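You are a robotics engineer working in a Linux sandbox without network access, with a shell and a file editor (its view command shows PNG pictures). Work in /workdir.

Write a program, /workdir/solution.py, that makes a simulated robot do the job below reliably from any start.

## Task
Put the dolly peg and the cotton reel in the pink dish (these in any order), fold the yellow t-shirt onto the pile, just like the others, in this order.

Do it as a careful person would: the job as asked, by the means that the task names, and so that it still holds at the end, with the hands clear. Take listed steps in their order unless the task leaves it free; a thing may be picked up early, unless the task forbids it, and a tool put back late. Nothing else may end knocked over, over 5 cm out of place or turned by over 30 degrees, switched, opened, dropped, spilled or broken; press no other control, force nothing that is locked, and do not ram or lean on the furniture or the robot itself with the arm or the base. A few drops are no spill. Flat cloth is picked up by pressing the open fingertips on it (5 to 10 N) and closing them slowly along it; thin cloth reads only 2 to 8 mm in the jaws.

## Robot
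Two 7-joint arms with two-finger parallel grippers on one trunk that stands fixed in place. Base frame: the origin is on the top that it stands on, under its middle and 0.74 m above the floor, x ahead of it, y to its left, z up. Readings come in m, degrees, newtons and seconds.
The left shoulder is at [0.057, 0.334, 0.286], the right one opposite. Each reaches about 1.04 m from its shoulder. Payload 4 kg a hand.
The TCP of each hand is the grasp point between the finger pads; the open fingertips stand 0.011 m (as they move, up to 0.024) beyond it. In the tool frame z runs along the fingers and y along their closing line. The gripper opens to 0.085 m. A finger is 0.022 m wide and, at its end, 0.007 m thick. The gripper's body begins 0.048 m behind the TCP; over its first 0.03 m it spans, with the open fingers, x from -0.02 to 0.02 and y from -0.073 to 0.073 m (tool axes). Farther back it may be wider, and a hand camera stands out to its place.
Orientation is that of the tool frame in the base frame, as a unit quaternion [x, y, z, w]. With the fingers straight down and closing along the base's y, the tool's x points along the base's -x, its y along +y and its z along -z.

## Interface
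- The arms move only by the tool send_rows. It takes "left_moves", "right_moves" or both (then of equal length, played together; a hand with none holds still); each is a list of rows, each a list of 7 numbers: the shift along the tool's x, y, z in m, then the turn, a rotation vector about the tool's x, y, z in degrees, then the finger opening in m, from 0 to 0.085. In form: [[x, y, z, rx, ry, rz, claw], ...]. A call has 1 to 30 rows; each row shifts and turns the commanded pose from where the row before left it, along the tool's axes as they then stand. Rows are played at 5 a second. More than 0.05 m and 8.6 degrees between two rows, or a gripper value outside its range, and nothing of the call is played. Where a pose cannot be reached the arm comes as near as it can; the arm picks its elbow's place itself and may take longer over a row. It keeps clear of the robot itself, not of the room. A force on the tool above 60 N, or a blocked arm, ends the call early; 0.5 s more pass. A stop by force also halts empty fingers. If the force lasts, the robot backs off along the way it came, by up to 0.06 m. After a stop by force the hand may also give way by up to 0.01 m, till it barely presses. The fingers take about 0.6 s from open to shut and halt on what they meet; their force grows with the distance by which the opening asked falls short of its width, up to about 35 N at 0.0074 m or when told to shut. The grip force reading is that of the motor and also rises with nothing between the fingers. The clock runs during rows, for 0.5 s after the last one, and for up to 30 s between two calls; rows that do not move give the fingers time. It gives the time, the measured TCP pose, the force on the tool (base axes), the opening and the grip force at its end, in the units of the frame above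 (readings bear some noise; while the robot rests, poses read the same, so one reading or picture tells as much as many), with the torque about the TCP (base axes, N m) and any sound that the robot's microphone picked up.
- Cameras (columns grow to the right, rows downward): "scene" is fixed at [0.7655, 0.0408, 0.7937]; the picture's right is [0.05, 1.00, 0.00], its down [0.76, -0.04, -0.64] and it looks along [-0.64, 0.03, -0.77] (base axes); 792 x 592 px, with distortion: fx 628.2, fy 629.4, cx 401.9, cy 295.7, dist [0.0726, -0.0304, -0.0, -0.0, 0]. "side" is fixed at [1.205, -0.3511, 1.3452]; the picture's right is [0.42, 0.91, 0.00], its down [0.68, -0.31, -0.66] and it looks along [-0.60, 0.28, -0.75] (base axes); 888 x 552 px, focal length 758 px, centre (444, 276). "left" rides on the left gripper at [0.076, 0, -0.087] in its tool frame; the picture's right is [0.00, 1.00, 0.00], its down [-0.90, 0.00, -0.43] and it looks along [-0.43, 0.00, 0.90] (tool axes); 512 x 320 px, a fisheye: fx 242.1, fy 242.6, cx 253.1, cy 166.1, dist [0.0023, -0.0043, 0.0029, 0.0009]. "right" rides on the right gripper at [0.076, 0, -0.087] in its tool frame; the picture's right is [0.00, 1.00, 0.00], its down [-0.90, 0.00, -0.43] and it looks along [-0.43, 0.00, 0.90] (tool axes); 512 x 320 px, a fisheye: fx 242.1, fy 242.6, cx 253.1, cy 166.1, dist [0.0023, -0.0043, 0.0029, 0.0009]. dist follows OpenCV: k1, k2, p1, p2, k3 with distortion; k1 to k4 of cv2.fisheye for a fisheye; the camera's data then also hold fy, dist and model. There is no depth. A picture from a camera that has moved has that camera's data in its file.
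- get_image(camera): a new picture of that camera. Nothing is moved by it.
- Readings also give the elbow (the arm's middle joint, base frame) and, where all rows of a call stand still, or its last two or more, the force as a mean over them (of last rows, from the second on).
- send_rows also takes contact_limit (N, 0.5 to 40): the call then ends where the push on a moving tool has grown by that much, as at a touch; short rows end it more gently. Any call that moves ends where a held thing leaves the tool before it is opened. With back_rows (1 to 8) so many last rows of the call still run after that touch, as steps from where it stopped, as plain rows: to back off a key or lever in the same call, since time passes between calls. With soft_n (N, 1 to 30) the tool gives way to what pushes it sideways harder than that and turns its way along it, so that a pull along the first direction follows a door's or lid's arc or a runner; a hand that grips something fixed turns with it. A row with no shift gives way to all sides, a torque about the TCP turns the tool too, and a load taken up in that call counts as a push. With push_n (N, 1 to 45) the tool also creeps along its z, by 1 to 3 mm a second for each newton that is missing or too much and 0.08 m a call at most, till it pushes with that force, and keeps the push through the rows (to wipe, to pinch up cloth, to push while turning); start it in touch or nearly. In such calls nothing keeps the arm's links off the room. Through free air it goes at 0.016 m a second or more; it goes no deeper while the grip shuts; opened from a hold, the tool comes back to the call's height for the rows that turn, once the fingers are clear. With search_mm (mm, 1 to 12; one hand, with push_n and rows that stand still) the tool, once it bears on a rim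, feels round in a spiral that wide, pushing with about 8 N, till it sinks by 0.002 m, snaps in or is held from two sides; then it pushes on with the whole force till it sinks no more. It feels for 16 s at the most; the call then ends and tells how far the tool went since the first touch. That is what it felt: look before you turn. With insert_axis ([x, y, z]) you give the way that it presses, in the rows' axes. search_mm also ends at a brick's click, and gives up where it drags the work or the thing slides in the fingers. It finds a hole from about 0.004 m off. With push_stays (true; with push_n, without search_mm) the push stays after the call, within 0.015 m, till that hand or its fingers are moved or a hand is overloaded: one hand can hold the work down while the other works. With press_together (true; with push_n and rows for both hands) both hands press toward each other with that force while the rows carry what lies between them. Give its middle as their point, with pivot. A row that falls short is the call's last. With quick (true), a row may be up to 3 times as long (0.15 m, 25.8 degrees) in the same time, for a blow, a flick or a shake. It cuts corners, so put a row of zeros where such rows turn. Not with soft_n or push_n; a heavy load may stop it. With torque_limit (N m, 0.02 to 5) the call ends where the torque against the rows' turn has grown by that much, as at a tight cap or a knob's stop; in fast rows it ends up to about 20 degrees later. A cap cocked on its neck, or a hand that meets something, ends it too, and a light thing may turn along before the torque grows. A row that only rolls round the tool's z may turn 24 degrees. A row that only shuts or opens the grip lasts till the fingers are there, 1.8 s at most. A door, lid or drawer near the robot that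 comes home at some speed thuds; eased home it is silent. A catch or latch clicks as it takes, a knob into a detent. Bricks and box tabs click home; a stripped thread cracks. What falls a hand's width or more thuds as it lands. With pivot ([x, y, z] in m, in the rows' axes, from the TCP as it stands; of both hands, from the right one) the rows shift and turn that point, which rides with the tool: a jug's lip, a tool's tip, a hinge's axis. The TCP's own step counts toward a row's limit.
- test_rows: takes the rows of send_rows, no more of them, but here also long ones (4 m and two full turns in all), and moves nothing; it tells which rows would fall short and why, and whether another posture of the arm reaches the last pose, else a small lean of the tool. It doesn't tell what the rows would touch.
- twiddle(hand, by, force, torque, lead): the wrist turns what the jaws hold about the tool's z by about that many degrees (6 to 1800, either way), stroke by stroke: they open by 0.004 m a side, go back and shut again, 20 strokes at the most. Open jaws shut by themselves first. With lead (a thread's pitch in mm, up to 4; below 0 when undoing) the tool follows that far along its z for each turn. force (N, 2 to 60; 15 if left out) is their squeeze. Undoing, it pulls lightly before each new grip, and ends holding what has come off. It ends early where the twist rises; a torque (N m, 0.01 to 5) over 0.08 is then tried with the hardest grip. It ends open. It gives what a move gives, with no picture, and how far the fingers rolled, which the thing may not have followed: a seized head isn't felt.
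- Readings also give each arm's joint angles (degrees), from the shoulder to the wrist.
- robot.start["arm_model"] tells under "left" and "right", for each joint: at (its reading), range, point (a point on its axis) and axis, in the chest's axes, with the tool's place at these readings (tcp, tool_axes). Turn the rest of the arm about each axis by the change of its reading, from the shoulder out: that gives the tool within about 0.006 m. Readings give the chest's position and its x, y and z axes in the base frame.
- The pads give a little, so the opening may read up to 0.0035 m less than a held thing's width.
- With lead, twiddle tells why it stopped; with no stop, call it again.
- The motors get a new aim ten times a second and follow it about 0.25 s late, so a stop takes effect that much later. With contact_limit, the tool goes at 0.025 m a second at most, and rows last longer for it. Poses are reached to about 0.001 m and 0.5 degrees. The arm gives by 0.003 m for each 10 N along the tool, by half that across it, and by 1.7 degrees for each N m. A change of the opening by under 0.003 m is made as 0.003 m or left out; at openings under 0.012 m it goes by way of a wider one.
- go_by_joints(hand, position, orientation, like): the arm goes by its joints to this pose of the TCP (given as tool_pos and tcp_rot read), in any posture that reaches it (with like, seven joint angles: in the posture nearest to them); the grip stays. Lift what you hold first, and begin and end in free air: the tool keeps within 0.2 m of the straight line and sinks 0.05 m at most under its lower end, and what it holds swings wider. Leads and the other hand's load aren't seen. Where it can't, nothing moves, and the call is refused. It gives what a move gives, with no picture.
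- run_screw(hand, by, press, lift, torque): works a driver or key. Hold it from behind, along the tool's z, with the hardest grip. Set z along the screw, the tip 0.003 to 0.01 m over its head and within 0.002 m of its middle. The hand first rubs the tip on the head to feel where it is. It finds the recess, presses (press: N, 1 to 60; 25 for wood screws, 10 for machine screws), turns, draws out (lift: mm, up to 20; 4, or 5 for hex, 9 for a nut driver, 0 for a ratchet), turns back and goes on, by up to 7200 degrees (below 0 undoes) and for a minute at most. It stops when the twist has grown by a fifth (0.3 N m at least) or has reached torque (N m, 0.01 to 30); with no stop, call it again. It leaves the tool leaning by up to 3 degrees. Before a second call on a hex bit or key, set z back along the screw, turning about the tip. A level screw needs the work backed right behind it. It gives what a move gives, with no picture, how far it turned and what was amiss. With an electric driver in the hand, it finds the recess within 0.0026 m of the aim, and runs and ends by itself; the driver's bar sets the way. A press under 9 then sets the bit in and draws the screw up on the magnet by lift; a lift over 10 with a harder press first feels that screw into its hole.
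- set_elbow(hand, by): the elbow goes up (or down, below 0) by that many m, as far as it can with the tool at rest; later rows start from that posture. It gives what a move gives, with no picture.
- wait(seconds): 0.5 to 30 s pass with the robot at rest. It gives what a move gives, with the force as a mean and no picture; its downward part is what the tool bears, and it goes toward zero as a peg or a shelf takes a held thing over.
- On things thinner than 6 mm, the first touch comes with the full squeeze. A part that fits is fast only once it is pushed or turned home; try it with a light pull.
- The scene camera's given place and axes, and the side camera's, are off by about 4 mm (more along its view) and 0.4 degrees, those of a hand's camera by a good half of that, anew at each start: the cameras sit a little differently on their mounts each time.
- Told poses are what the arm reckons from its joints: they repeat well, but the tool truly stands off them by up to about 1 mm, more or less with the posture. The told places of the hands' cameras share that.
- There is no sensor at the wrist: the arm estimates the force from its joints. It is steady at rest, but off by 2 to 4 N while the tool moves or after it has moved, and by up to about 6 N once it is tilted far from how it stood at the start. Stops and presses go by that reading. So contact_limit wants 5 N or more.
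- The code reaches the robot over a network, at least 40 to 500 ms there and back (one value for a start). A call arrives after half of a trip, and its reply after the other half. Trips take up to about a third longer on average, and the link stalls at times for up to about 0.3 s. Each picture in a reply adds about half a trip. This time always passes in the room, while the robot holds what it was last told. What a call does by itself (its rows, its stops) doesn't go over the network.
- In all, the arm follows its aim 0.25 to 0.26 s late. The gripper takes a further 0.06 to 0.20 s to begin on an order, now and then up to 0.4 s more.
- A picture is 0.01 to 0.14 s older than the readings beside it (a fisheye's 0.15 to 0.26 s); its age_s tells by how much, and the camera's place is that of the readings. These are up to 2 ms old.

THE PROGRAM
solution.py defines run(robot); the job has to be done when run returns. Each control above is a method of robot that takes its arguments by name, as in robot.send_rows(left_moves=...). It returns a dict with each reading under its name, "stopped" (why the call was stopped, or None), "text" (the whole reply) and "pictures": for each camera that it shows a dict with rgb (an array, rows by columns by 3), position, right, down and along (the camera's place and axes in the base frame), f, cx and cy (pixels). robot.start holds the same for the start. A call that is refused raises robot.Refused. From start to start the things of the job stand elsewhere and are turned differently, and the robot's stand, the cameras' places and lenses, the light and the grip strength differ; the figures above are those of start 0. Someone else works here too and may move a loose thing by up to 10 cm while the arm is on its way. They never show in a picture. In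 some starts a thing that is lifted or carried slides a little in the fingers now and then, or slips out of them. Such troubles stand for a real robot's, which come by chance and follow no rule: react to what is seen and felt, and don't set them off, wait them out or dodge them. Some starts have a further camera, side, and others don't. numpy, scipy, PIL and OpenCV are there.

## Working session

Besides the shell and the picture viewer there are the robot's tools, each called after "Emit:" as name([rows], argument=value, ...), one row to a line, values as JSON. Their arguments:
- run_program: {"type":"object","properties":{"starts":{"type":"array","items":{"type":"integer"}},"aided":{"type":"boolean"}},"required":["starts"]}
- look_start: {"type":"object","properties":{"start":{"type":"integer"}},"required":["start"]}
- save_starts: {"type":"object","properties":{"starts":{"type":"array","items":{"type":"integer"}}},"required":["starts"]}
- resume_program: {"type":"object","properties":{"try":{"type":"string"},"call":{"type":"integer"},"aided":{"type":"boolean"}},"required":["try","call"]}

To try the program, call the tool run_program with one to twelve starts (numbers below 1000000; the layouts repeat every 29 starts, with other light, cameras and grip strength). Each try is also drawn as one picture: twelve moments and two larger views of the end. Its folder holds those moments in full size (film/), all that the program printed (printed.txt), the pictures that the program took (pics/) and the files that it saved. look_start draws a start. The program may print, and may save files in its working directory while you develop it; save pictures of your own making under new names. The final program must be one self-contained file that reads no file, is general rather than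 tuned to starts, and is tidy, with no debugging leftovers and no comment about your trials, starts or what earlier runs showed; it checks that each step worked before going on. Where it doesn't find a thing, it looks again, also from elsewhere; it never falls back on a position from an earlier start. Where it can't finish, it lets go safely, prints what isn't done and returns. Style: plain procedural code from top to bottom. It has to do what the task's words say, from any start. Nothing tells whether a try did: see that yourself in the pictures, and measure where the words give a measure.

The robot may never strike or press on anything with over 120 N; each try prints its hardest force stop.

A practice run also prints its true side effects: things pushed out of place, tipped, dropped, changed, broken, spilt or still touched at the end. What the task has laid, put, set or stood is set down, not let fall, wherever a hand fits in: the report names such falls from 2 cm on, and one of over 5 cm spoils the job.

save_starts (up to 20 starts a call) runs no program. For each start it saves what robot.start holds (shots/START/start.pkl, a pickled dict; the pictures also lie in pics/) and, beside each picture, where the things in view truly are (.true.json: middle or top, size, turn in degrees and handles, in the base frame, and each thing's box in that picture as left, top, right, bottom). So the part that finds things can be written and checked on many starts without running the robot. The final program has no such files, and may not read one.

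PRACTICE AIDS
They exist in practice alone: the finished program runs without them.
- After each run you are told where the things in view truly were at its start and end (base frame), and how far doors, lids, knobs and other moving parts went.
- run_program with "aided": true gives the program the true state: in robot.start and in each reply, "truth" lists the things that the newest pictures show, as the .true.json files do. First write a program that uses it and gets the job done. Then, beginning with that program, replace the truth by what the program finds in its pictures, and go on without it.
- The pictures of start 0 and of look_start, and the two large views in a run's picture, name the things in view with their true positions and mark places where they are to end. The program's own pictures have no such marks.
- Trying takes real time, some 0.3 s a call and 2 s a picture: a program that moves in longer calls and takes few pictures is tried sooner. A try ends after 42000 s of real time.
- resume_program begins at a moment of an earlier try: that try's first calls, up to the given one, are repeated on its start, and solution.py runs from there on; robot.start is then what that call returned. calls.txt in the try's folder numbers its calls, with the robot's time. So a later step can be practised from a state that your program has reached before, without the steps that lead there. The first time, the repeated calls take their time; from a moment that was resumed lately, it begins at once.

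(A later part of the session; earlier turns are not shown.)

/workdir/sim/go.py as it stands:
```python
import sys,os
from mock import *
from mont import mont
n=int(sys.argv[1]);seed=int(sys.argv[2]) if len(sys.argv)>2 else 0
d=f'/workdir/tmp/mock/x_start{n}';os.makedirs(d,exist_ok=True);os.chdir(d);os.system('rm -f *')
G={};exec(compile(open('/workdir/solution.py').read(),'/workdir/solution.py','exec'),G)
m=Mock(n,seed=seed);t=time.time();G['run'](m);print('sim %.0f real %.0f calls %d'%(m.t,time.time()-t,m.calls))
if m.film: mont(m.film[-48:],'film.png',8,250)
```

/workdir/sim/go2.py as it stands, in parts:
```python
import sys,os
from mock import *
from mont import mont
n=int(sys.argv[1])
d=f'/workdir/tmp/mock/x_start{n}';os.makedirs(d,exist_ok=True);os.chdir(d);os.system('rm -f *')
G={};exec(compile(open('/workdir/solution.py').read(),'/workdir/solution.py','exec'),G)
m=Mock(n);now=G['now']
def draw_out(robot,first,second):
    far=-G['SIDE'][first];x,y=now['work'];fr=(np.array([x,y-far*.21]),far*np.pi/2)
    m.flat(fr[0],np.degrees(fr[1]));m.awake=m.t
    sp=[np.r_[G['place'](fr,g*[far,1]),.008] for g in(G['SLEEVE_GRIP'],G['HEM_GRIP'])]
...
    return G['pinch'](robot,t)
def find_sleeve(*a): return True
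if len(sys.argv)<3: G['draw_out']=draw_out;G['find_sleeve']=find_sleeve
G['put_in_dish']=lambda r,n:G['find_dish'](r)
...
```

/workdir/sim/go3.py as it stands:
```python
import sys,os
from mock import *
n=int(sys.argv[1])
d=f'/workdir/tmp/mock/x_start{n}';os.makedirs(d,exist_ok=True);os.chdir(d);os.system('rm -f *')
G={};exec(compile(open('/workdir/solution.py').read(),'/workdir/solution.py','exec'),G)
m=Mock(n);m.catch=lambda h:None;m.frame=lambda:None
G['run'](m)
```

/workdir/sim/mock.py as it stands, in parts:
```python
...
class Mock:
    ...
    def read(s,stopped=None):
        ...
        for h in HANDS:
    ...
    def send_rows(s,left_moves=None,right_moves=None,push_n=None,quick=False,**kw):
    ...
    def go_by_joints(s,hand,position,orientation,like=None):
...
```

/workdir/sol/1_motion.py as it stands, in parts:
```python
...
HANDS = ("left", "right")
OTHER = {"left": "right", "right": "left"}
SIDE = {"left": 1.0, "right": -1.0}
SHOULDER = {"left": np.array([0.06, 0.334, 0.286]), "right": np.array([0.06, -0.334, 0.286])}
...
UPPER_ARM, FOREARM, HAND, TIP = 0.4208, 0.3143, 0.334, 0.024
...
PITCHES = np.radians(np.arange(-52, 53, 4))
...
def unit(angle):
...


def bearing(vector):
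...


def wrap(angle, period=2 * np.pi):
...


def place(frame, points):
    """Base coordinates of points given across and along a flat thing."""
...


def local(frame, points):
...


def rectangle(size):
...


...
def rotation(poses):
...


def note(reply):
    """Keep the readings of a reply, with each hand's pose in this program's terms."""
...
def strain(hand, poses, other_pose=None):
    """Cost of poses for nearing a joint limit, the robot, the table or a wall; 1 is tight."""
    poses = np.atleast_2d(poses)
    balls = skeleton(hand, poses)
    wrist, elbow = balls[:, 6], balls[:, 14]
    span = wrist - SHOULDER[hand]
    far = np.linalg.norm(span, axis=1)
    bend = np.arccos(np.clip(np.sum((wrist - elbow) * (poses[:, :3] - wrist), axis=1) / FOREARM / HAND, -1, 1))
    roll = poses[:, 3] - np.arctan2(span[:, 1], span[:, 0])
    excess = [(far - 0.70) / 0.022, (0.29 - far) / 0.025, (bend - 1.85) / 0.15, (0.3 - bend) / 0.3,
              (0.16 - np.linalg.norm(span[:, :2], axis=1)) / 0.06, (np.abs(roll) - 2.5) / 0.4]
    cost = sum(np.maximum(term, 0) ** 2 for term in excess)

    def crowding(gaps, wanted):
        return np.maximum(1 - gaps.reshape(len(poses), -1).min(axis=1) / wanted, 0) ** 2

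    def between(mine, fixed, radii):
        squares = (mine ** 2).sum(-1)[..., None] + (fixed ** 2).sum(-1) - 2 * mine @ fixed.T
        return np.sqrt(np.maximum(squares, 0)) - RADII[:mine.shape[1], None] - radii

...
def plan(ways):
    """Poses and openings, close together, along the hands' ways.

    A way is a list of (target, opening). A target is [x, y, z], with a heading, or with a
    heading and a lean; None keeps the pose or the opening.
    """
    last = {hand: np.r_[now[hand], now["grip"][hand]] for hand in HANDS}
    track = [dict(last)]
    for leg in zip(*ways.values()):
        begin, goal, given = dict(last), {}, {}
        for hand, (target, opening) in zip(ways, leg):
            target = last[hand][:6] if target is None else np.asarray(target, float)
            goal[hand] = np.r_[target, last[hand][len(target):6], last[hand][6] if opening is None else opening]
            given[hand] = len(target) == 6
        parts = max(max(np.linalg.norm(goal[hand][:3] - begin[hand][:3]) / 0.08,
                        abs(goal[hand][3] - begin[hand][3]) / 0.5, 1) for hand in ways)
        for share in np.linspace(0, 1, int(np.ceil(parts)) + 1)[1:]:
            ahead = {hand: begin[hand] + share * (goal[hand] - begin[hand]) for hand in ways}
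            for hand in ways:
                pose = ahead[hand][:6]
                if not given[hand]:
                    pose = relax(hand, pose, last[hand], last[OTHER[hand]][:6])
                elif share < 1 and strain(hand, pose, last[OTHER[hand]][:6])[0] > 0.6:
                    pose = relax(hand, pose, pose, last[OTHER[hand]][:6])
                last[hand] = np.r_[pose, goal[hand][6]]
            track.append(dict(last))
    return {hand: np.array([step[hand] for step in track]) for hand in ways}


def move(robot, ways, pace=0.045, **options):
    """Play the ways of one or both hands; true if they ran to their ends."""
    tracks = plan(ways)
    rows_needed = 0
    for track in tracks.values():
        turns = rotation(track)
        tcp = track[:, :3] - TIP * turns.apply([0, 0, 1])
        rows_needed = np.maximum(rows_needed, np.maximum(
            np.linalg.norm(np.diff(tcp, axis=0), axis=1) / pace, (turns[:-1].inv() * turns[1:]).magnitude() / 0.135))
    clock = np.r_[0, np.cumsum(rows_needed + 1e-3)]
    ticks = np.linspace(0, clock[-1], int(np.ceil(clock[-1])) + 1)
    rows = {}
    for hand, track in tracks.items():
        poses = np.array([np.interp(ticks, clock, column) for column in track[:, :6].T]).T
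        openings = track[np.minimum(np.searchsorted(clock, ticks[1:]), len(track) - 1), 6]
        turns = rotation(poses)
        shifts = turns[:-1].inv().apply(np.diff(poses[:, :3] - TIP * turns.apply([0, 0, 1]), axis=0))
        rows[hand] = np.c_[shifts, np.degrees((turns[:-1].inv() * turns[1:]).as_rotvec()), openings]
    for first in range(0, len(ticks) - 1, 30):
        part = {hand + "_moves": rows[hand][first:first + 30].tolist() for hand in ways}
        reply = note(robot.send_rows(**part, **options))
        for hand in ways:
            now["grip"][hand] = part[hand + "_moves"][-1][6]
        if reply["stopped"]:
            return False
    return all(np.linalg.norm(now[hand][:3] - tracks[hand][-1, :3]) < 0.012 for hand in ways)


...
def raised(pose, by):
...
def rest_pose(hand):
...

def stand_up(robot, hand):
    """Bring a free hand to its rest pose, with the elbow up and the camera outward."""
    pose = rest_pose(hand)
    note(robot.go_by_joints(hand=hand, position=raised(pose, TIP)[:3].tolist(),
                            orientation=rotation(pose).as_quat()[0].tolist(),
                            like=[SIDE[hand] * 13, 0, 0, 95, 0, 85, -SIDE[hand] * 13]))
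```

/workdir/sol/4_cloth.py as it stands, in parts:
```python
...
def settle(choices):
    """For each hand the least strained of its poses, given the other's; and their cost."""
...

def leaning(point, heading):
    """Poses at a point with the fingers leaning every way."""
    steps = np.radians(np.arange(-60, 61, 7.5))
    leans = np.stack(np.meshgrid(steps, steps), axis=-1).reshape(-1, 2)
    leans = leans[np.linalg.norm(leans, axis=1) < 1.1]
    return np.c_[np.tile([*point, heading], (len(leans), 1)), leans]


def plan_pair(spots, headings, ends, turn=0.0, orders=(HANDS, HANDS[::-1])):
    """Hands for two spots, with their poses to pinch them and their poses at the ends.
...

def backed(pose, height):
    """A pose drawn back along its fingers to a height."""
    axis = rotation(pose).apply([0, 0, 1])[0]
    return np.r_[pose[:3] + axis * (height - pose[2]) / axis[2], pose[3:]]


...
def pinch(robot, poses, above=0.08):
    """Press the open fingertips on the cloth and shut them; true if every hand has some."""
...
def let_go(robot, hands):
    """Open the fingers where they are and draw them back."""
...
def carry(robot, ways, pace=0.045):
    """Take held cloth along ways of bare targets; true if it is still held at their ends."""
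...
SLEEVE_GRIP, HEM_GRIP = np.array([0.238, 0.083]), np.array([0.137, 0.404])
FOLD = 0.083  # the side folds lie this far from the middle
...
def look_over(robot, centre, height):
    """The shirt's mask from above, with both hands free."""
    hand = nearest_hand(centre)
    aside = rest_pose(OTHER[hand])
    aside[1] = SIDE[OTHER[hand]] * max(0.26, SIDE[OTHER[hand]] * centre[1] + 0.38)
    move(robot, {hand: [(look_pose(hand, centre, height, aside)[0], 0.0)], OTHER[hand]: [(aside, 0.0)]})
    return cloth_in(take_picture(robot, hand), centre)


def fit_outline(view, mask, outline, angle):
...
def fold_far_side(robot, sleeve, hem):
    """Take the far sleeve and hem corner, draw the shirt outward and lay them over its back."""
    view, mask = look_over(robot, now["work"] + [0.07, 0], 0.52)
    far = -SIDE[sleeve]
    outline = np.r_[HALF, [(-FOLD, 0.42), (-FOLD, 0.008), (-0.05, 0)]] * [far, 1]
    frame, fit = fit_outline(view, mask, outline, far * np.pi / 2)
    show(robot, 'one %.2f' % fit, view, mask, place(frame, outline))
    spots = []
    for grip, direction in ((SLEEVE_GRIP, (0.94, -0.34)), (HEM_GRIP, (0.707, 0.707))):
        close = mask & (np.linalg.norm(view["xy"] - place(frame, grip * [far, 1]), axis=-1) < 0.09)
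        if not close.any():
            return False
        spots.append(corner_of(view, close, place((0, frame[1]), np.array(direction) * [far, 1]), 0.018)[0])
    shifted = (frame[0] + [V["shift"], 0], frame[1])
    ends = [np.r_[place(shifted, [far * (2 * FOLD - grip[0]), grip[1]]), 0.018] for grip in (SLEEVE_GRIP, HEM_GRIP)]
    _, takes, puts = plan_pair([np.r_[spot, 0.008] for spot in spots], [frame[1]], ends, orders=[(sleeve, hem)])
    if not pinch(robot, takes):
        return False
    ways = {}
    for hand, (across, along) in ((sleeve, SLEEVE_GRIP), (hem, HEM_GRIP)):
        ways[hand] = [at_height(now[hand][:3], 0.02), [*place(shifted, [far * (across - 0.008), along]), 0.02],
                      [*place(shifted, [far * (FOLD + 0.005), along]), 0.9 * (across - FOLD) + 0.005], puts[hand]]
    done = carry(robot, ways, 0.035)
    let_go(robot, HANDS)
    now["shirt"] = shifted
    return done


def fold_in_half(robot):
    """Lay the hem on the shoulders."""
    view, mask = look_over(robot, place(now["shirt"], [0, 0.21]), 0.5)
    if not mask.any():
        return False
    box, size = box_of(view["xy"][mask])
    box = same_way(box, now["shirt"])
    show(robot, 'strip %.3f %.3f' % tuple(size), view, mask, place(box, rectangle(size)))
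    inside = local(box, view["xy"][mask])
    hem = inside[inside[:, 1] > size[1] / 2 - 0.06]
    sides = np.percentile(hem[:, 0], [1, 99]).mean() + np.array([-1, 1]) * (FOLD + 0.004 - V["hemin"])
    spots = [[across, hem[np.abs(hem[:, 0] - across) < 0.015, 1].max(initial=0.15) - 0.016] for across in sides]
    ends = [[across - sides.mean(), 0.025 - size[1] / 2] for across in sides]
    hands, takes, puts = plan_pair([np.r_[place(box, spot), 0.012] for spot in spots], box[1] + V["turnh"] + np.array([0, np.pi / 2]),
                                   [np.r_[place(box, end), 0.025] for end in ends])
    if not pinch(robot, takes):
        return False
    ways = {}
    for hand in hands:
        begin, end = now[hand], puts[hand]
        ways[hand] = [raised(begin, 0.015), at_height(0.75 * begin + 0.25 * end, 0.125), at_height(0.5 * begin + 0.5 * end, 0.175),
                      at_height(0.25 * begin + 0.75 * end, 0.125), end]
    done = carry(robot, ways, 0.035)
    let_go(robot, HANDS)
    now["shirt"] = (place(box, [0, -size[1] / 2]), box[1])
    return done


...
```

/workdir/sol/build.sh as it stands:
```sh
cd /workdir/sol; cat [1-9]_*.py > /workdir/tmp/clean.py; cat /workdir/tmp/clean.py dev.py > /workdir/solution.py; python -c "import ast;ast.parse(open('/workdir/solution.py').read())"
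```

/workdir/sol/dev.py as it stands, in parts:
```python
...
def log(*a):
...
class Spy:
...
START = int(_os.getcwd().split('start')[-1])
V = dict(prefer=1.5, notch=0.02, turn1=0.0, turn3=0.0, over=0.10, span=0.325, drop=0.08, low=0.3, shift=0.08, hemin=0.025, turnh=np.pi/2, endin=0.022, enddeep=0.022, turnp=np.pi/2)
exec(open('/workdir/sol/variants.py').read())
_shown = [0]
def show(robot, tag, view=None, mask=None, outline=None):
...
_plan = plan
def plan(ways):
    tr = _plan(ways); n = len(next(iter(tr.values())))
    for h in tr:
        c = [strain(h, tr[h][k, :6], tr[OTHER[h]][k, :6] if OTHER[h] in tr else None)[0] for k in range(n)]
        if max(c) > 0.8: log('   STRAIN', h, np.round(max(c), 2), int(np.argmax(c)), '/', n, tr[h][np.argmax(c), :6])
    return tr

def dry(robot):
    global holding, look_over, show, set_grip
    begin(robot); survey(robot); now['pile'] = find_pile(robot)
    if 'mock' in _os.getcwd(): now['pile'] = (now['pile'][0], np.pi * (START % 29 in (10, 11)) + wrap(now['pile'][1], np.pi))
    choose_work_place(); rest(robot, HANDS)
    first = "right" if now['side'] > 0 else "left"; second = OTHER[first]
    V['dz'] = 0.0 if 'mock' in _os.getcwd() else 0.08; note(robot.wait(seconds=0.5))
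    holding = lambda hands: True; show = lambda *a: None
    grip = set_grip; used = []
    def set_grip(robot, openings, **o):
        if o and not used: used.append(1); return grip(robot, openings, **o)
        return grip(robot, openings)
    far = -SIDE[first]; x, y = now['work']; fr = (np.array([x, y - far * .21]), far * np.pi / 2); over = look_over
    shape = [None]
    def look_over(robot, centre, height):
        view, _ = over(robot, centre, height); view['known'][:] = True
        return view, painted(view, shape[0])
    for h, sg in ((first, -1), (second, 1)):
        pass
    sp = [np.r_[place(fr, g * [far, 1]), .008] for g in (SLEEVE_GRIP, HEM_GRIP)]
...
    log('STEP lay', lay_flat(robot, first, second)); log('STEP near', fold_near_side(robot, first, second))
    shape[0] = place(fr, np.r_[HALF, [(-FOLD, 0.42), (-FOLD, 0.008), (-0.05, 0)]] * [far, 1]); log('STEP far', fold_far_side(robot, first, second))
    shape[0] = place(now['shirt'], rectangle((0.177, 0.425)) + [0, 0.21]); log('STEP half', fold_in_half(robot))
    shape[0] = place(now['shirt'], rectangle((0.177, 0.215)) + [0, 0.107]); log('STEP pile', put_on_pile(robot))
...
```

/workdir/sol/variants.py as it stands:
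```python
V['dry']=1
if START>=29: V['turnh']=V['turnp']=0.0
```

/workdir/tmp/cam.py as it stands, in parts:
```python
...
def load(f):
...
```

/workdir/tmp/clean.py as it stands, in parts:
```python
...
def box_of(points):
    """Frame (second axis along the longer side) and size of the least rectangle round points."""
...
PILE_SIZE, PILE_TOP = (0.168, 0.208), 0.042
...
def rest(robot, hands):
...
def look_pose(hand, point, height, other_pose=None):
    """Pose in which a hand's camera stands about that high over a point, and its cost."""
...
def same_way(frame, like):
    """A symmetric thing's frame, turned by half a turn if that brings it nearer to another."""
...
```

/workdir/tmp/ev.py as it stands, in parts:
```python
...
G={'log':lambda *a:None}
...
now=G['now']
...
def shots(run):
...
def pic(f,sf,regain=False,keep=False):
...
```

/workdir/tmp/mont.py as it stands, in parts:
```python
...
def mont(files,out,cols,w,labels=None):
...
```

```bash
cd /workdir/runs; python - <<'E'
import pickle,numpy as np
np.set_printoptions(precision=3,suppress=True)
s=pickle.load(open('/workdir/shots/0/start.pkl','rb'))
print(s['arm_model']['right']['range'])
E
sed -n '/STEP far/,$p' 010_start31/log.txt | grep -v "^pair" | cut -c1-130 | head -48; cat ../tmp/ev.py
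```

```text
[[-175.0, 175.0], [-126.0, 126.0], [-175.0, 175.0], [2.0, 145.0], [-175.0, 175.0], [-117.0, 117.0], [-175.0, 175.0]]
STEP far True
28 t=70.2 real=238 look_over/look_over/fold_in_half {'right_moves': 12, 'left_moves': 12}
      l [0.3798, 0.26, 0.3839] F[-0.5, -2.6, -0.7] o0.0 g31.4 q[36, 2, 26, 75, -1, 102, -11]
      r [0.3549, -0.4017, 0.4024] F[-0.7, 2.5, 1.3] o0.0 g31.3 q[-11, 0, 3, 74, 0, 106, 1]
29 t=0.0 real=239 take_picture/look_over/look_over/fold_in_half {'camera': 'right'}
30 t=76.3 real=256 pinch/fold_in_half/dry {'left_moves': 16, 'right_moves': 16}
      l [0.2676, -0.1704, 0.0361] F[1.0, 0.6, 1.0] o0.04 g0.0 q[61, 37, 12, 127, -125, 41, 156]
      r [0.3928, -0.2095, 0.0385] F[0.1, -0.2, -1.0] o0.04 g0.0 q[-6, 24, -6, 125, -37, 37, -59]
31 t=78.6 real=263 pinch/fold_in_half {'left_moves': 4, 'right_moves': 4}
      l [0.2676, -0.1704, 0.0362] F[1.0, 0.6, 1.0] o0.0 g31.5 q[61, 37, 12, 127, -125, 41, 156]
      r [0.3927, -0.2094, 0.0383] F[0.1, -0.2, -1.0] o0.0 g31.4 q[-6, 24, -6, 125, -37, 37, -59]
32 t=85.3 real=288 carry/fold_in_half/dry {'left_moves': 22, 'right_moves': 22}
      l [0.2639, -0.5629, 0.0365] F[-1.8, 0.7, -1.0] o0.0 g31.9 q[86, 68, 19, 59, -144, 11, 142]
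      r [0.3932, -0.5833, 0.0491] F[-0.3, 2.3, 3.1] o0.0 g31.1 q[-28, 28, 13, 107, -9, 46, -44]
33 t=87.3 real=295 let_go/fold_in_half {'left_moves': 1, 'right_moves': 1}
      l [0.2649, -0.562, 0.0353] F[-1.8, 1.0, 0.1] o0.03 g0.1 q[86, 68, 20, 59, -144, 11, 142]
      r [0.3932, -0.5833, 0.0491] F[-0.2, 2.4, 3.2] o0.03 g0.1 q[-28, 28, 13, 107, -9, 46, -44]
34 t=89.0 real=299 let_go/fold_in_half/dry {'left_moves': 4, 'right_moves': 4}
      l [0.2473, -0.4902, 0.1464] F[-0.4, -0.9, -1.5] o0.03 g0.0 q[90, 50, 22, 79, -139, 13, 139]
      r [0.3937, -0.5832, 0.1589] F[0.6, 3.0, 1.2] o0.03 g0.0 q[-26, 19, 15, 97, -5, 64, -47]
STEP half True
35 t=93.4 real=314 look_over/look_over/put_on_pile {'right_moves': 18, 'left_moves': 18}
      l [0.3804, 0.2589, 0.3853] F[-0.5, -0.9, 0.3] o0.0 g30.9 q[-47, 25, -98, 73, -154, -109, 138]
      r [0.3381, -0.5116, 0.3246] F[0.6, 1.1, -0.1] o0.0 g31.1 q[-26, 3, 8, 86, 0, 92, 1]
36 t=0.0 real=317 take_picture/look_over/look_over/put_on_pile {'camera': 'right'}
37 t=98.9 real=331 pinch/put_on_pile/dry {'left_moves': 20, 'right_moves': 20}
      l [0.2686, -0.5537, 0.0379] F[-0.4, -0.4, -0.1] o0.04 g0.1 q[57, 81, -68, 40, -107, -36, 173]
      r [0.3981, -0.5954, 0.0462] F[-1.1, 0.5, 0.6] o0.04 g0.0 q[-38, 38, 16, 92, -24, 69, -26]
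38 t=101.0 real=337 pinch/put_on_pile {'left_moves': 4, 'right_moves': 4}
      l [0.269, -0.5541, 0.0373] F[-0.6, 0.2, 0.6] o0.0 g31.4 q[57, 81, -68, 40, -107, -36, 173]
      r [0.3982, -0.5954, 0.0466] F[-0.8, 1.6, 0.6] o0.0 g31.5 q[-38, 38, 16, 92, -24, 69, -26]
39 t=103.9 real=347 carry/put_on_pile/dry {'left_moves': 29, 'right_moves': 29}
      l [0.2675, -0.5357, 0.12] F[0.8, -1.2, -0.3] o0.0 g31.3 q[61, 80, -96, 31, -84, -61, 176]
      r [0.3971, -0.5636, 0.1588] F[-0.3, 0.9, -0.2] o0.0 g31.3 q[-29, 25, 19, 91, -16, 77, -38]
      # left hand out of reach, approached as far as the arm can: row 3 (row 3: joint 7 at its end (1 is at the shoulder); short b
   STRAIN left 5.86 12 / 15 [ 0.315 -0.062  0.133 -0.296 -0.046  0.104]
   STRAIN right 5.86 12 / 15 [ 0.246  0.05   0.133 -0.297  0.015  0.198]
40 t=105.4 real=353 carry/put_on_pile/dry {'left_moves': 30, 'right_moves': 30}
      l [0.2856, -0.4657, 0.1399] F[1.0, -1.3, -0.3] o0.0 g31.4 q[57, 76, -98, 36, -87, -74, 176]
      r [0.3976, -0.4654, 0.1721] F[0.6, 0.4, 0.9] o0.0 g31.6 q[-15, 33, 17, 81, -10, 98, -56]
      # left hand out of reach, approached as far as the arm can: row 4 (row 4: joint 7 at its end (1 is at the shoulder); short b
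41 t=109.0 real=370 carry/put_on_pile/dry {'left_moves': 30, 'right_moves': 30}
      l [0.281, -0.4645, 0.1301] F[0.3, -0.6, 1.3] o0.0 g30.7 q[68, 75, -95, 16, -87, -82, 176]
      r [0.3988, -0.4734, 0.1597] F[-0.3, 0.6, -0.6] o0.0 g31.1 q[-45, 37, -38, 82, 15, 94, -79]
      # left hand out of reach, approached as far as the arm can: row 3 (row 3: joint 7 at its end (1 is at the shoulder); short b
42 t=110.2 real=375 carry/put_on_pile/dry {'left_moves': 2, 'right_moves': 2}
      l [0.2713, -0.4684, 0.1062] F[-0.7, -0.1, 0.5] o0.0 g31.0 q[58, 79, -98, 43, -76, -75, 144]
      r [0.3893, -0.4514, 0.1496] F[0.7, 0.6, 1.0] o0.0 g31.4 q[-42, 37, -40, 86, 18, 94, -73]
import sys,glob,json,numpy as np,cv2
sys.path.insert(0,'/workdir/tmp')
from cam import load
from mont import mont
np.set_printoptions(precision=3,suppress=True,linewidth=220)
G={'log':lambda *a:None}
exec(compile(open('/workdir/tmp/clean.py').read(),'/workdir/tmp/clean.py','exec'),G)
now=G['now']
class Fake:
    def __init__(s,c): s.c=c
    def get_image(s,camera): return {'pictures':{camera:s.c}}
def shots(run):
    P=[f for f in sorted(glob.glob(run+'/pics/*.png'),key=lambda f:int(f.split('/')[-1].split('_')[0])) if '/000_' not in f]
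    S=sorted(glob.glob(run+'/state_*.json'),key=lambda f:int(f.split('_')[-1][:-5]))
    return list(zip(P,S))
def pic(f,sf,regain=False,keep=False):
    st=json.load(open(sf));h=f.split('_')[-1][:-4]
    for k in('left','right'): now[k]=np.array(st['poses'][k])
    now['reply']={k+'_opening':st['open'][k] for k in('left','right')}
    if not keep: now['gain']={} if regain else {k:np.array(v,np.float32) for k,v in st['gain'].items()}
    now['table']=tuple(np.array(st['table']))
    c=load(f)
    if h in('left','right'): c=G['take_picture'](Fake(c),h)
    return c,st,{t['name']:t for t in st['truth']}
```

```bash
cd /workdir/tmp; cat > fl.py <<'E'
from ev import *
ims=[]
for run in sorted(glob.glob('../runs/010_*'))+sorted(glob.glob('../runs/009_*'))[:9]:
    S=shots(run);P=[pic(*s)[0] for s in S[:4]];G['measure_table'](P)
    front=now['table'][1][0];out=[]
    for p in P[:2]:
        v=G['from_above'](p,(front+.09,0),(.06,.6),0,.004);out.append(np.median(v['hsv'][v['seen']],axis=0) if v['seen'].any() else None)
    print(run[8:],np.round(now['room'][1][0]-front,2),round(front,3),out)
    ims.append(P[0]['rgb'][...,::-1].copy())
mont(ims[:12],'fl.png',4,320)
E
python fl.py
```

```text
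010_start0 0.25 0.49 [array([ 15.,  77., 161.]), array([ 14.,  59., 170.])]
010_start1 0.25 0.494 [array([ 14.,  74., 157.]), array([ 14.,  61., 163.])]
010_start10 0.02 0.622 [array([ 27.,  14., 184.]), array([ 27.,  16., 187.])]
010_start13 0.25 0.49 [array([ 15.,  83., 156.]), array([ 14.,  70., 154.])]
010_start2 0.25 0.494 [array([ 15.,  99., 151.]), array([ 14.,  84., 161.])]
010_start22 0.25 0.49 [array([ 16.,  85., 152.]), array([ 15.,  79., 164.])]
010_start29 0.25 0.49 [array([ 16.,  86., 169.]), array([ 15.,  63., 183.])]
010_start3 0.25 0.442 [array([ 17.,  97., 155.]), array([ 16.,  81., 162.])]
010_start31 0.25 0.486 [array([ 15.,  97., 145.]), array([ 14.,  83., 159.])]
009_start0 0.25 0.49 [array([ 15.,  78., 161.]), array([ 14.,  59., 170.])]
009_start1 0.25 0.494 [array([ 15.,  75., 158.]), array([ 14.,  62., 163.])]
009_start10 0.02 0.622 [array([ 27.,  14., 184.]), array([ 27.,  16., 187.])]
009_start11 0.02 0.622 [array([ 27.,  14., 185.]), array([ 23.,  16., 171.])]
009_start13 0.25 0.49 [array([ 15.,  82., 156.]), array([ 14.,  70., 154.])]
009_start2 0.25 0.494 [array([ 15.,  98., 151.]), array([ 14.,  84., 161.])]
009_start22 0.25 0.49 [array([ 16.,  83., 151.]), array([ 15.,  79., 164.])]
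009_start26 0.25 0.442 [array([ 16.,  94., 154.]), array([ 16.,  81., 160.])]
009_start3 0.25 0.442 [array([ 17.,  97., 155.]), array([ 16.,  81., 162.])]
```

View /workdir/tmp/fl.png

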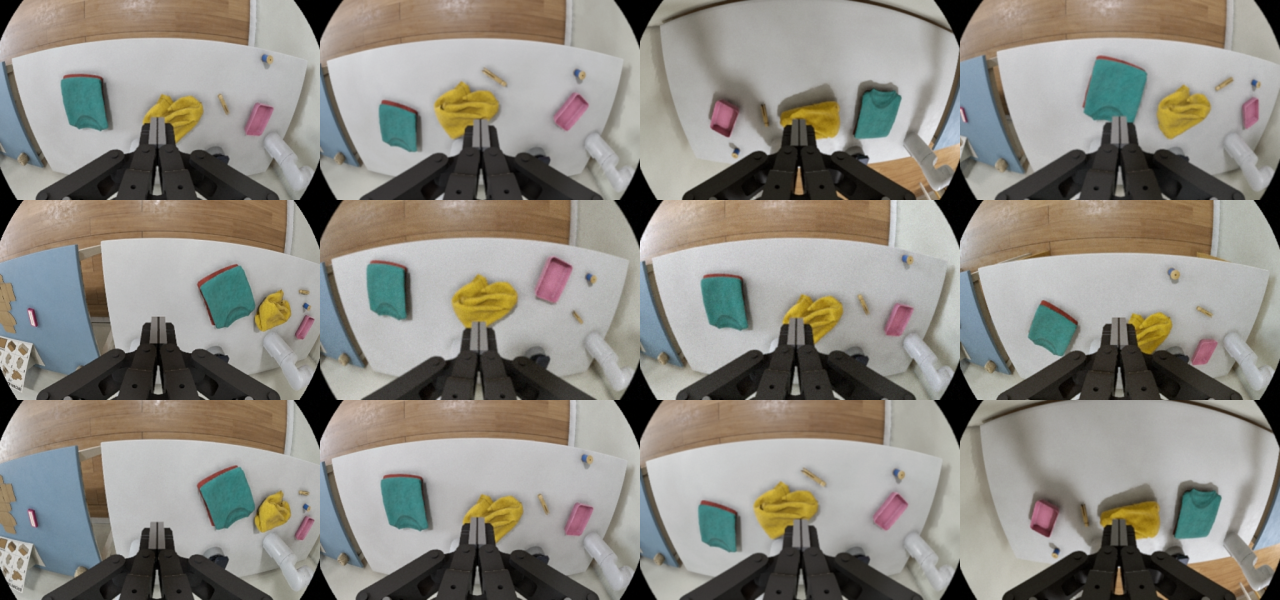

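```bash
cd /workdir/sol; python - <<'E'
s=open('1_motion.py').read()
old=s[s.index('    bend = np.arccos(np.clip(np.sum((wrist - elbow)'):s.index('    cost = sum(np.maximum(term')]
new='''    forearm, (camera, _, fingers) = (wrist - elbow) / FOREARM, rotation(poses).as_matrix().transpose(2, 0, 1)
    bend = np.arccos(np.clip(np.sum(forearm * fingers, axis=1), -1, 1))
    outward = np.arctan2(span[:, 1], span[:, 0])
    droop = np.sum(np.cross(forearm, fingers)[:, :2] * unit(outward + np.pi / 2).T, axis=1)
    twist = np.arctan2(np.sum(np.cross(camera, forearm) * fingers, axis=1), np.sum(camera * forearm, axis=1))
    roll = poses[:, 3] - outward
    roll += wrap(twist - roll) * np.clip(droop / 0.3, 0, 1)
    excess = [(far - 0.70) / 0.022, (0.29 - far) / 0.025, (bend - 1.85) / 0.14, (0.25 - droop) / 0.4,
              (0.16 - np.linalg.norm(span[:, :2], axis=1)) / 0.06, (np.abs(roll) - 2.5) / 0.4]
'''
s=s.replace(old,new)
s=s.replace('''def plan(ways):
    """Poses and openings, close together, along the hands' ways.
''','''def plan(ways, start=None):
    """Poses and openings, close together, along the hands' ways.
''').replace('''    last = {hand: np.r_[now[hand], now["grip"][hand]] for hand in HANDS}
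''','''    last = {hand: np.r_[(start or now)[hand], now["grip"][hand]] for hand in HANDS}
''')
old=s[s.index('def move(robot'):s.index('def set_grip')]
new='''def in_rows(tracks, pace):
    """The tracks in steps that fit a row, and the rows for these steps."""
    rows_needed = 0
    for track in tracks.values():
        turns = rotation(track)
        tcp = track[:, :3] - TIP * turns.apply([0, 0, 1])
        rows_needed = np.maximum(rows_needed, np.maximum(
            np.linalg.norm(np.diff(tcp, axis=0), axis=1) / pace, (turns[:-1].inv() * turns[1:]).magnitude() / 0.135))
    clock = np.r_[0, np.cumsum(rows_needed + 1e-3)]
    ticks = np.linspace(0, clock[-1], int(np.ceil(clock[-1])) + 1)
    steps, rows = {}, {}
    for hand, track in tracks.items():
        poses = np.array([np.interp(ticks, clock, column) for column in track[:, :6].T]).T
        steps[hand] = np.c_[poses, track[np.minimum(np.searchsorted(clock, ticks), len(track) - 1), 6]]
        turns = rotation(poses)
        shifts = turns[:-1].inv().apply(np.diff(poses[:, :3] - TIP * turns.apply([0, 0, 1]), axis=0))
        rows[hand] = np.c_[shifts, np.degrees((turns[:-1].inv() * turns[1:]).as_rotvec()), steps[hand][1:, 6]]
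    return steps, rows


def move(robot, ways, pace=0.045, **options):
    """Play the ways of one or both hands, passing over steps out of reach; true if they got to their ends."""
    tracks = plan(ways)
    for _ in range(8):
        steps, rows = in_rows(tracks, pace)
        reply = note(robot.send_rows(**{hand + "_moves": rows[hand][:30].tolist() for hand in ways}, **options))
        misses = sum(np.linalg.norm((steps[hand][1:31, :6] - now[hand]) * [1, 1, 1, 0.05, 0.05, 0.05], axis=1)
                     for hand in ways)
        short = misses[-1] > 0.012 * len(ways)
        reached = 1 + np.argmin(misses) if short else len(misses)
        for hand in ways:
            now["grip"][hand] = steps[hand][reached, 6]
        last = len(steps[hand]) - 1
        if reply["stopped"] or reached == last:
            return not reply["stopped"] and not short
        tracks = {hand: np.vstack([np.r_[now[hand], now["grip"][hand]], steps[hand][min(reached + 1 + 3 * short, last):]])
                  for hand in ways}
    return False


'''
s=s.replace(old,new)
old=s[s.index('def stand_up'):]
new='''def stand_up(robot, hand):
    """Bring a free hand to its rest pose, with the elbow up and the camera outward."""
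    pose = rest_pose(hand)
    note(robot.go_by_joints(hand=hand, position=raised(pose, TIP)[:3].tolist(),
                            orientation=rotation(pose).as_quat()[0].tolist(),
                            like=[SIDE[hand] * 13, 0, 0, 95, 0, 85, -SIDE[hand] * 13]))


def wound_up(hand):
    """Whether the wrist of a hand that points down has rolled over."""
    angles = now["reply"][hand + "_joint angles"]
    return abs(angles[4]) > 90 or angles[5] < 0
'''
s=s.replace(old,new)
open('1_motion.py','w').write(s)

s=open('4_cloth.py').read()
old=s[s.index('def leaning'):s.index('def backed')]
new='''def plan_pair(spots, headings, routes, orders=(HANDS, HANDS[::-1])):
    """Poses for both hands to pinch two spots, and their ways from there.

    Of the headings the first is preferred. A route lists places, each with the hand's turn by then.
    """
    starts = []
    for hands in orders:
        for rank, given in enumerate(headings):
            options = []
            for hand, spot, route in zip(hands, spots, routes):
                outward = bearing(spot[:2] - SHOULDER[hand][:2])
                first = outward + wrap(given - outward, np.pi)
                options.append([first, first - np.pi * np.sign(first - outward)])
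            for pair in [(a, b) for a in options[0] for b in options[1]]:
                takes, cost = settle({hand: np.array([[*spot, heading, *(pitch * unit(heading))] for pitch in PITCHES])
                                      for hand, spot, heading in zip(hands, spots, pair)})
                rolls = sum((takes[hand][3] - now[hand][3]) ** 2 for hand in hands)
                ways = {hand: np.array(route) + [0, 0, 0, takes[hand][3]] for hand, route in zip(hands, routes)}
                starts.append((cost + 0.02 * rolls + V["prefer"] * rank, takes, ways))
    best = (np.inf,)
    for cost, takes, ways in sorted(starts, key=lambda entry: entry[0]):
        if cost < best[0]:
            tracks = plan({hand: [(target, None) for target in way] for hand, way in ways.items()}, takes)
            cost += max(sum(strain(hand, tracks[hand][k, :6], tracks[OTHER[hand]][k, :6])[0] for hand in HANDS)
                        for k in range(len(tracks["left"])))
            cost += 0.3 * sum((tracks[hand][-1, 4:6] ** 2).sum() for hand in HANDS)
            best = min(best, (cost, takes, ways), key=lambda entry: entry[0])
    log('pair %.2f' % best[0], *[f'{h} {best[1][h]} -> {best[2][h][-1]}' for h in best[1]])
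    return best[1:]


'''
s=s.replace(old,new)
s=s.replace('''    move(robot, {hand: [(look_pose(hand, centre, height, aside)[0], 0.0)], OTHER[hand]: [(aside, 0.0)]})
''','''    ways = {hand: [(look_pose(hand, centre, height, aside)[0], 0.0)], OTHER[hand]: [(aside, 0.0)]}
    move(robot, ways)
    if any(wound_up(name) for name in HANDS):
        rest(robot, HANDS)
        for name in filter(wound_up, HANDS):
            stand_up(robot, name)
        move(robot, ways)
''')
old=s[s.index('    ends = [np.r_[place(shifted'):s.index('    done = carry(robot, ways, 0.035)\n    let_go(robot, HANDS)\n    now["shirt"] = shifted')]
new='''    routes = [[[*spot, 0.02, 0], [*place(shifted, [far * (across - 0.008), along]), 0.02, 0],
               [*place(shifted, [far * (FOLD + 0.005), along]), 0.9 * (across - FOLD) + 0.005, 0],
               [*place(shifted, [far * (2 * FOLD - across), along]), 0.018, 0]]
              for spot, (across, along) in zip(spots, (SLEEVE_GRIP, HEM_GRIP))]
    takes, ways = plan_pair([np.r_[spot, 0.008] for spot in spots], [frame[1]], routes, [(sleeve, hem)])
    if not pinch(robot, takes):
        return False
'''
s=s.replace(old,new)
old=s[s.index('def fold_in_half'):]
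new='''def end_spots(box, points, width, inset, depth):
    """Two spots (across, along) near the corners at the start of a flat thing's second axis."""
    inside = local(box, points)
    end = inside[inside[:, 1] < inside[:, 1].min() + 0.06]
    sides = np.percentile(end[:, 0], [1, 99]).mean() + np.array([-1, 1]) * (width / 2 - inset)
    return np.array([[across, end[np.abs(end[:, 0] - across) < 0.012, 1].min(initial=-0.05) + depth] for across in sides])


def fold_in_half(robot):
    """Lay one end of the shirt on the other."""
    view, mask = look_over(robot, place(now["shirt"], [0, 0.21]), 0.5)
    if not mask.any():
        return False
    box, size = box_of(view["xy"][mask])
    box = same_way(box, (0, now["shirt"][1] + np.pi * V["hemover"]))
    show(robot, 'strip %.3f %.3f' % tuple(size), view, mask, place(box, rectangle(size)))
    spots = end_spots(box, view["xy"][mask], 2 * FOLD + 0.008, V["hemin"], 0.016)
    routes = []
    for spot in spots:
        end = np.array([spot[0] - spots[:, 0].mean(), size[1] / 2 - 0.025])
        routes.append([[*place(box, spot + share * (end - spot)), height, 0]
                       for share, height in ((0, 0.025), (0.25, 0.125), (0.5, 0.175), (0.75, 0.125), (1, 0.025))])
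    takes, ways = plan_pair([np.r_[place(box, spot), 0.012] for spot in spots], box[1] + V["turnh"] + np.array([0, np.pi / 2]), routes)
    if not pinch(robot, takes):
        return False
    done = carry(robot, ways, 0.035)
    let_go(robot, HANDS)
    now["shirt"] = (place(box, [0, size[1] / 2]), box[1] + np.pi)
    return done


def put_on_pile(robot):
    """Hang the folded shirt from one end and lay it on the pile with its collar on top."""
    view, mask = look_over(robot, place(now["shirt"], [0, 0.1]), 0.42)
    if not mask.any():
        return False
    box, fit = fit_outline(view, mask, rectangle((0.175, 0.215)), now["shirt"][1])
    pile = now["pile"]
    box, pile = (box[0], box[1] + np.pi * V["byfold"]), (pile[0], pile[1] + np.pi * V["byfold"])
    low, high = np.percentile(local(box, view["xy"][mask]), [1, 99], axis=0)
    show(robot, 'packet %.3f %.3f' % tuple(high - low), view, mask, place(box, rectangle((0.175, 0.215))))
    spots = end_spots(box, view["xy"][mask], min(high[0] - low[0], 0.19), V["endin"], V["enddeep"])
    middle = np.array([spots[:, 0].mean(), (low[1] + high[1]) / 2])
    turn = wrap(pile[1] + np.pi * V["hemover"] - box[1])
    length = high[1] - spots[:, 1].mean()
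    top = PILE_TOP + length + 0.05
    begin, finish = place(box, spots.mean(axis=0) + [0, 0.08]), place(pile, [0, high[1] - middle[1] - 0.01])
    routes = []
    for spot in spots:
        route = [[*place(box, spot), 0.04, 0]]
        for share in (0, 0.25, 0.5, 0.75, 1):
            frame = (begin + share * (finish - begin), box[1] + share * turn)
            route.append([*place(frame, spot - spots.mean(axis=0)), top, share * turn])
        end = (spot - middle) * [1 - 2 * V["hemover"], 1]
        routes.append(route + [[*route[-1][:2], top - 0.04, turn], [*place(pile, end), PILE_TOP + 0.02, turn]])
    takes, ways = plan_pair([np.r_[place(box, spot), 0.02] for spot in spots], box[1] + V["turnp"] + np.array([0, np.pi / 2]), routes)
    if not pinch(robot, takes):
        return False
    if not carry(robot, {hand: way[:-2] for hand, way in ways.items()}, 0.04):
        return False
    show(robot, 'over')
    done = carry(robot, {hand: way[-2:] for hand, way in ways.items()}, 0.025)
    let_go(robot, HANDS)
    return done
'''
s=s.replace(old,new)
open('4_cloth.py','w').write(s)
d=open('dev.py').read()
d=d.replace("V = dict(","V = dict(hemover=1, byfold=0, ")
d=d.replace("""def plan(ways):
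    tr = _plan(ways);""","""def plan(ways, start=None):
    if start: return _plan(ways, start)
    tr = _plan(ways);""")
d=d.replace("_, t, _ = plan_pair(sp, [fr[1]], sp, orders=[(first, second)]); pinch(robot, t)","t, _ = plan_pair(sp, [fr[1]], [[[*p, 0]] for p in sp], [(first, second)]); pinch(robot, t)")
open('dev.py','w').write(d)
g=open('../sim/go2.py').read()
g=g.replace("_,t,_=G['plan_pair'](sp,[fr[1]],sp,orders=[(first,second)])","t,_=G['plan_pair'](sp,[fr[1]],[[[*p,0]] for p in sp],[(first,second)])")
open('../sim/go2.py','w').write(g)
open('variants.py','w').write("""V['dry']=1
k=START//29
V['hemover']=1-k%2; V['byfold']=k//2%2
""")
E
sh build.sh; cd ../sim; cat > many.sh <<'E'
echo "$@" | tr ' ' '\n' | xargs -P2 -I{} sh -c "python go3.py {} >/dev/null 2>&1"
for n in "$@"; do echo == $n; sed -n '/STEP far/,$p' ../tmp/mock/x_start$n/log.txt | grep -E "pair|STRAIN|Error" | cut -c1-200; done
E
time sh many.sh 0 29 58 87 2 31 60 89
```

```text
== 0
pair 0.14 left [ 0.397  0.196  0.012 -0.    -0.14   0.   ] -> [ 0.397 -0.187  0.025 -0.   ] right [ 0.273  0.196  0.012  3.142 -0.     0.   ] -> [ 0.273 -0.187  0.025  3.142]
pair 1.30 right [ 0.269 -0.19   0.02   0.    -0.07  -0.   ] -> [0.177 0.477 0.062 1.518] left [ 0.401 -0.19   0.02   0.    -0.419 -0.   ] -> [0.184 0.609 0.062 1.518]
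   STRAIN left 2.51 7 / 9 [ 0.428 -0.19   0.08   0.    -0.419 -0.   ]
== 29
pair 0.26 left [ 0.273 -0.196  0.012 -3.142  0.14   0.   ] -> [ 0.273  0.187  0.025 -3.142] right [ 0.397 -0.196  0.012 -0.     0.    -0.   ] -> [ 0.397  0.187  0.025 -0.   ]
pair 0.32 left [ 0.401  0.19   0.02   0.    -0.419 -0.   ] -> [0.184 0.609 0.062 1.518] right [0.269 0.19  0.02  0.    0.    0.   ] -> [0.177 0.477 0.062 1.518]
   STRAIN left 0.97 7 / 9 [ 0.428  0.19   0.08   0.    -0.419 -0.   ]
   STRAIN right 0.97 7 / 9 [0.269 0.19  0.08  0.    0.    0.   ]
== 58
pair 0.14 left [ 0.397  0.196  0.012 -0.    -0.14   0.   ] -> [ 0.397 -0.187  0.025 -0.   ] right [ 0.273  0.196  0.012  3.142 -0.     0.   ] -> [ 0.273 -0.187  0.025  3.142]
pair 0.24 left [ 0.401 -0.02   0.02   0.    -0.349 -0.   ] -> [0.353 0.6   0.062 1.518] right [ 0.269 -0.02   0.02  -0.     0.14  -0.   ] -> [0.346 0.468 0.062 1.518]
== 87
pair 0.26 left [ 0.273 -0.196  0.012 -3.142  0.14   0.   ] -> [ 0.273  0.187  0.025 -3.142] right [ 0.397 -0.196  0.012 -0.     0.    -0.   ] -> [ 0.397  0.187  0.025 -0.   ]
pair 0.53 right [0.269 0.02  0.02  0.    0.489 0.   ] -> [0.346 0.468 0.062 1.518] left [ 0.401  0.02   0.02  -0.     0.    -0.   ] -> [0.353 0.6   0.062 1.518]
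== 2
pair 0.51 right [ 0.397 -0.205  0.012  0.    -0.14  -0.   ] -> [ 0.397 -0.588  0.025  0.   ] left [ 0.273 -0.205  0.012 -3.142 -0.    -0.   ] -> [ 0.273 -0.588  0.025 -3.142]
pair 4.24 left [ 0.269 -0.591  0.02  -1.571 -0.    -0.908] -> [ 0.257 -0.105  0.062  0.602] right [ 0.401 -0.591  0.02  -1.571 -0.     0.279] -> [0.183 0.003 0.062 0.602]
   STRAIN left 1.31 5 / 6 [ 0.257 -0.105  0.062  0.602  0.349  0.017]
   STRAIN right 1.31 5 / 6 [ 0.183  0.003  0.062  0.602 -0.471 -0.262]
   STRAIN left 3.04 2 / 3 [ 0.243 -0.106  0.172  0.602  0.349  0.017]
   STRAIN right 3.04 2 / 3 [ 0.204  0.015  0.172  0.602 -0.471 -0.262]
== 31
pair 2.59 left [ 0.273 -0.597  0.012 -1.571  0.    -0.908] -> [ 0.273 -0.214  0.025 -1.571] right [ 0.397 -0.597  0.012 -1.571 -0.     0.349] -> [ 0.397 -0.214  0.025 -1.571]
pair 2.13 right [ 0.401 -0.211  0.02   0.    -0.14  -0.   ] -> [0.183 0.003 0.062 2.173] left [ 0.269 -0.211  0.02  -3.142 -0.    -0.   ] -> [ 0.257 -0.105  0.062 -0.969]
   STRAIN right 0.9 11 / 14 [0.356 0.031 0.282 1.63  0.262 0.576]
   STRAIN left 0.9 11 / 14 [ 0.364 -0.1    0.282 -1.512  0.803  0.419]
   STRAIN left 1.55 2 / 3 [ 0.235 -0.111  0.172 -0.969  0.506  0.122]
== 60
pair 0.51 right [ 0.397 -0.205  0.012  0.    -0.14  -0.   ] -> [ 0.397 -0.588  0.025  0.   ] left [ 0.273 -0.205  0.012 -3.142 -0.    -0.   ] -> [ 0.273 -0.588  0.025 -3.142]
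pair 2.16 left [ 0.401 -0.421  0.02  -1.571 -0.    -0.698] -> [0.323 0.1   0.062 0.602] right [ 0.269 -0.421  0.02  -1.571 -0.     0.419] -> [ 0.397 -0.009  0.062  0.602]
== 89
pair 2.59 left [ 0.273 -0.597  0.012 -1.571  0.    -0.908] -> [ 0.273 -0.214  0.025 -1.571] right [ 0.397 -0.597  0.012 -1.571 -0.     0.349] -> [ 0.397 -0.214  0.025 -1.571]
pair 2.33 right [ 0.269 -0.381  0.02  -1.571  0.     0.768] -> [ 0.397 -0.009  0.062  0.602] left [ 0.401 -0.381  0.02  -1.571  0.    -0.349] -> [0.323 0.1   0.062 0.602]
real	0m13.740s
user	0m25.175s
sys	0m1.563s
```

```bash
cd /workdir/sol; cat > variants.py <<'E'
H=np.pi/2
V.update({
0:dict(),
1:dict(hemover=0),
3:dict(turnh=0,turnp=0),
5:dict(hemover=0,turnh=0,turnp=0,turn3=H),
6:dict(byfold=1,span=0.34),
7:dict(hemover=0,byfold=1,turn1=H),
9:dict(byfold=1,turnh=0,turnp=0,span=0.31),
12:dict(hemover=0,turnp=0,turn3=H),
13:dict(turnp=0,drop=0.05),
22:dict(hemover=0,turnh=0,notch=0.03),
2:dict(byfold=1,turnp=0),
10:dict(byfold=1,turnp=0),
}[START%29])
V['limit']=6300
E
sh build.sh; cd ../sim; (timeout 500 python go.py 0 2>&1 | uniq | tail -5); grep -E "STEP|Error|STRAIN" ../tmp/mock/x_start0/log.txt | cut -c1-200
```

```text
   put cotton reel [ 0.175 -0.151  0.026]
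reel True    put dolly peg [ 0.204 -0.193  0.013]
peg True    put pink dish [ 0.225 -0.375  0.019]
room True [ 0.22 -0.38] failed fold_far_side
sim 140 real 20 calls 64
STEP draw_out True
STEP find_sleeve True
STEP lay_flat True
STEP peek True
STEP fold_near_side True
STEP fold_far_side False
```

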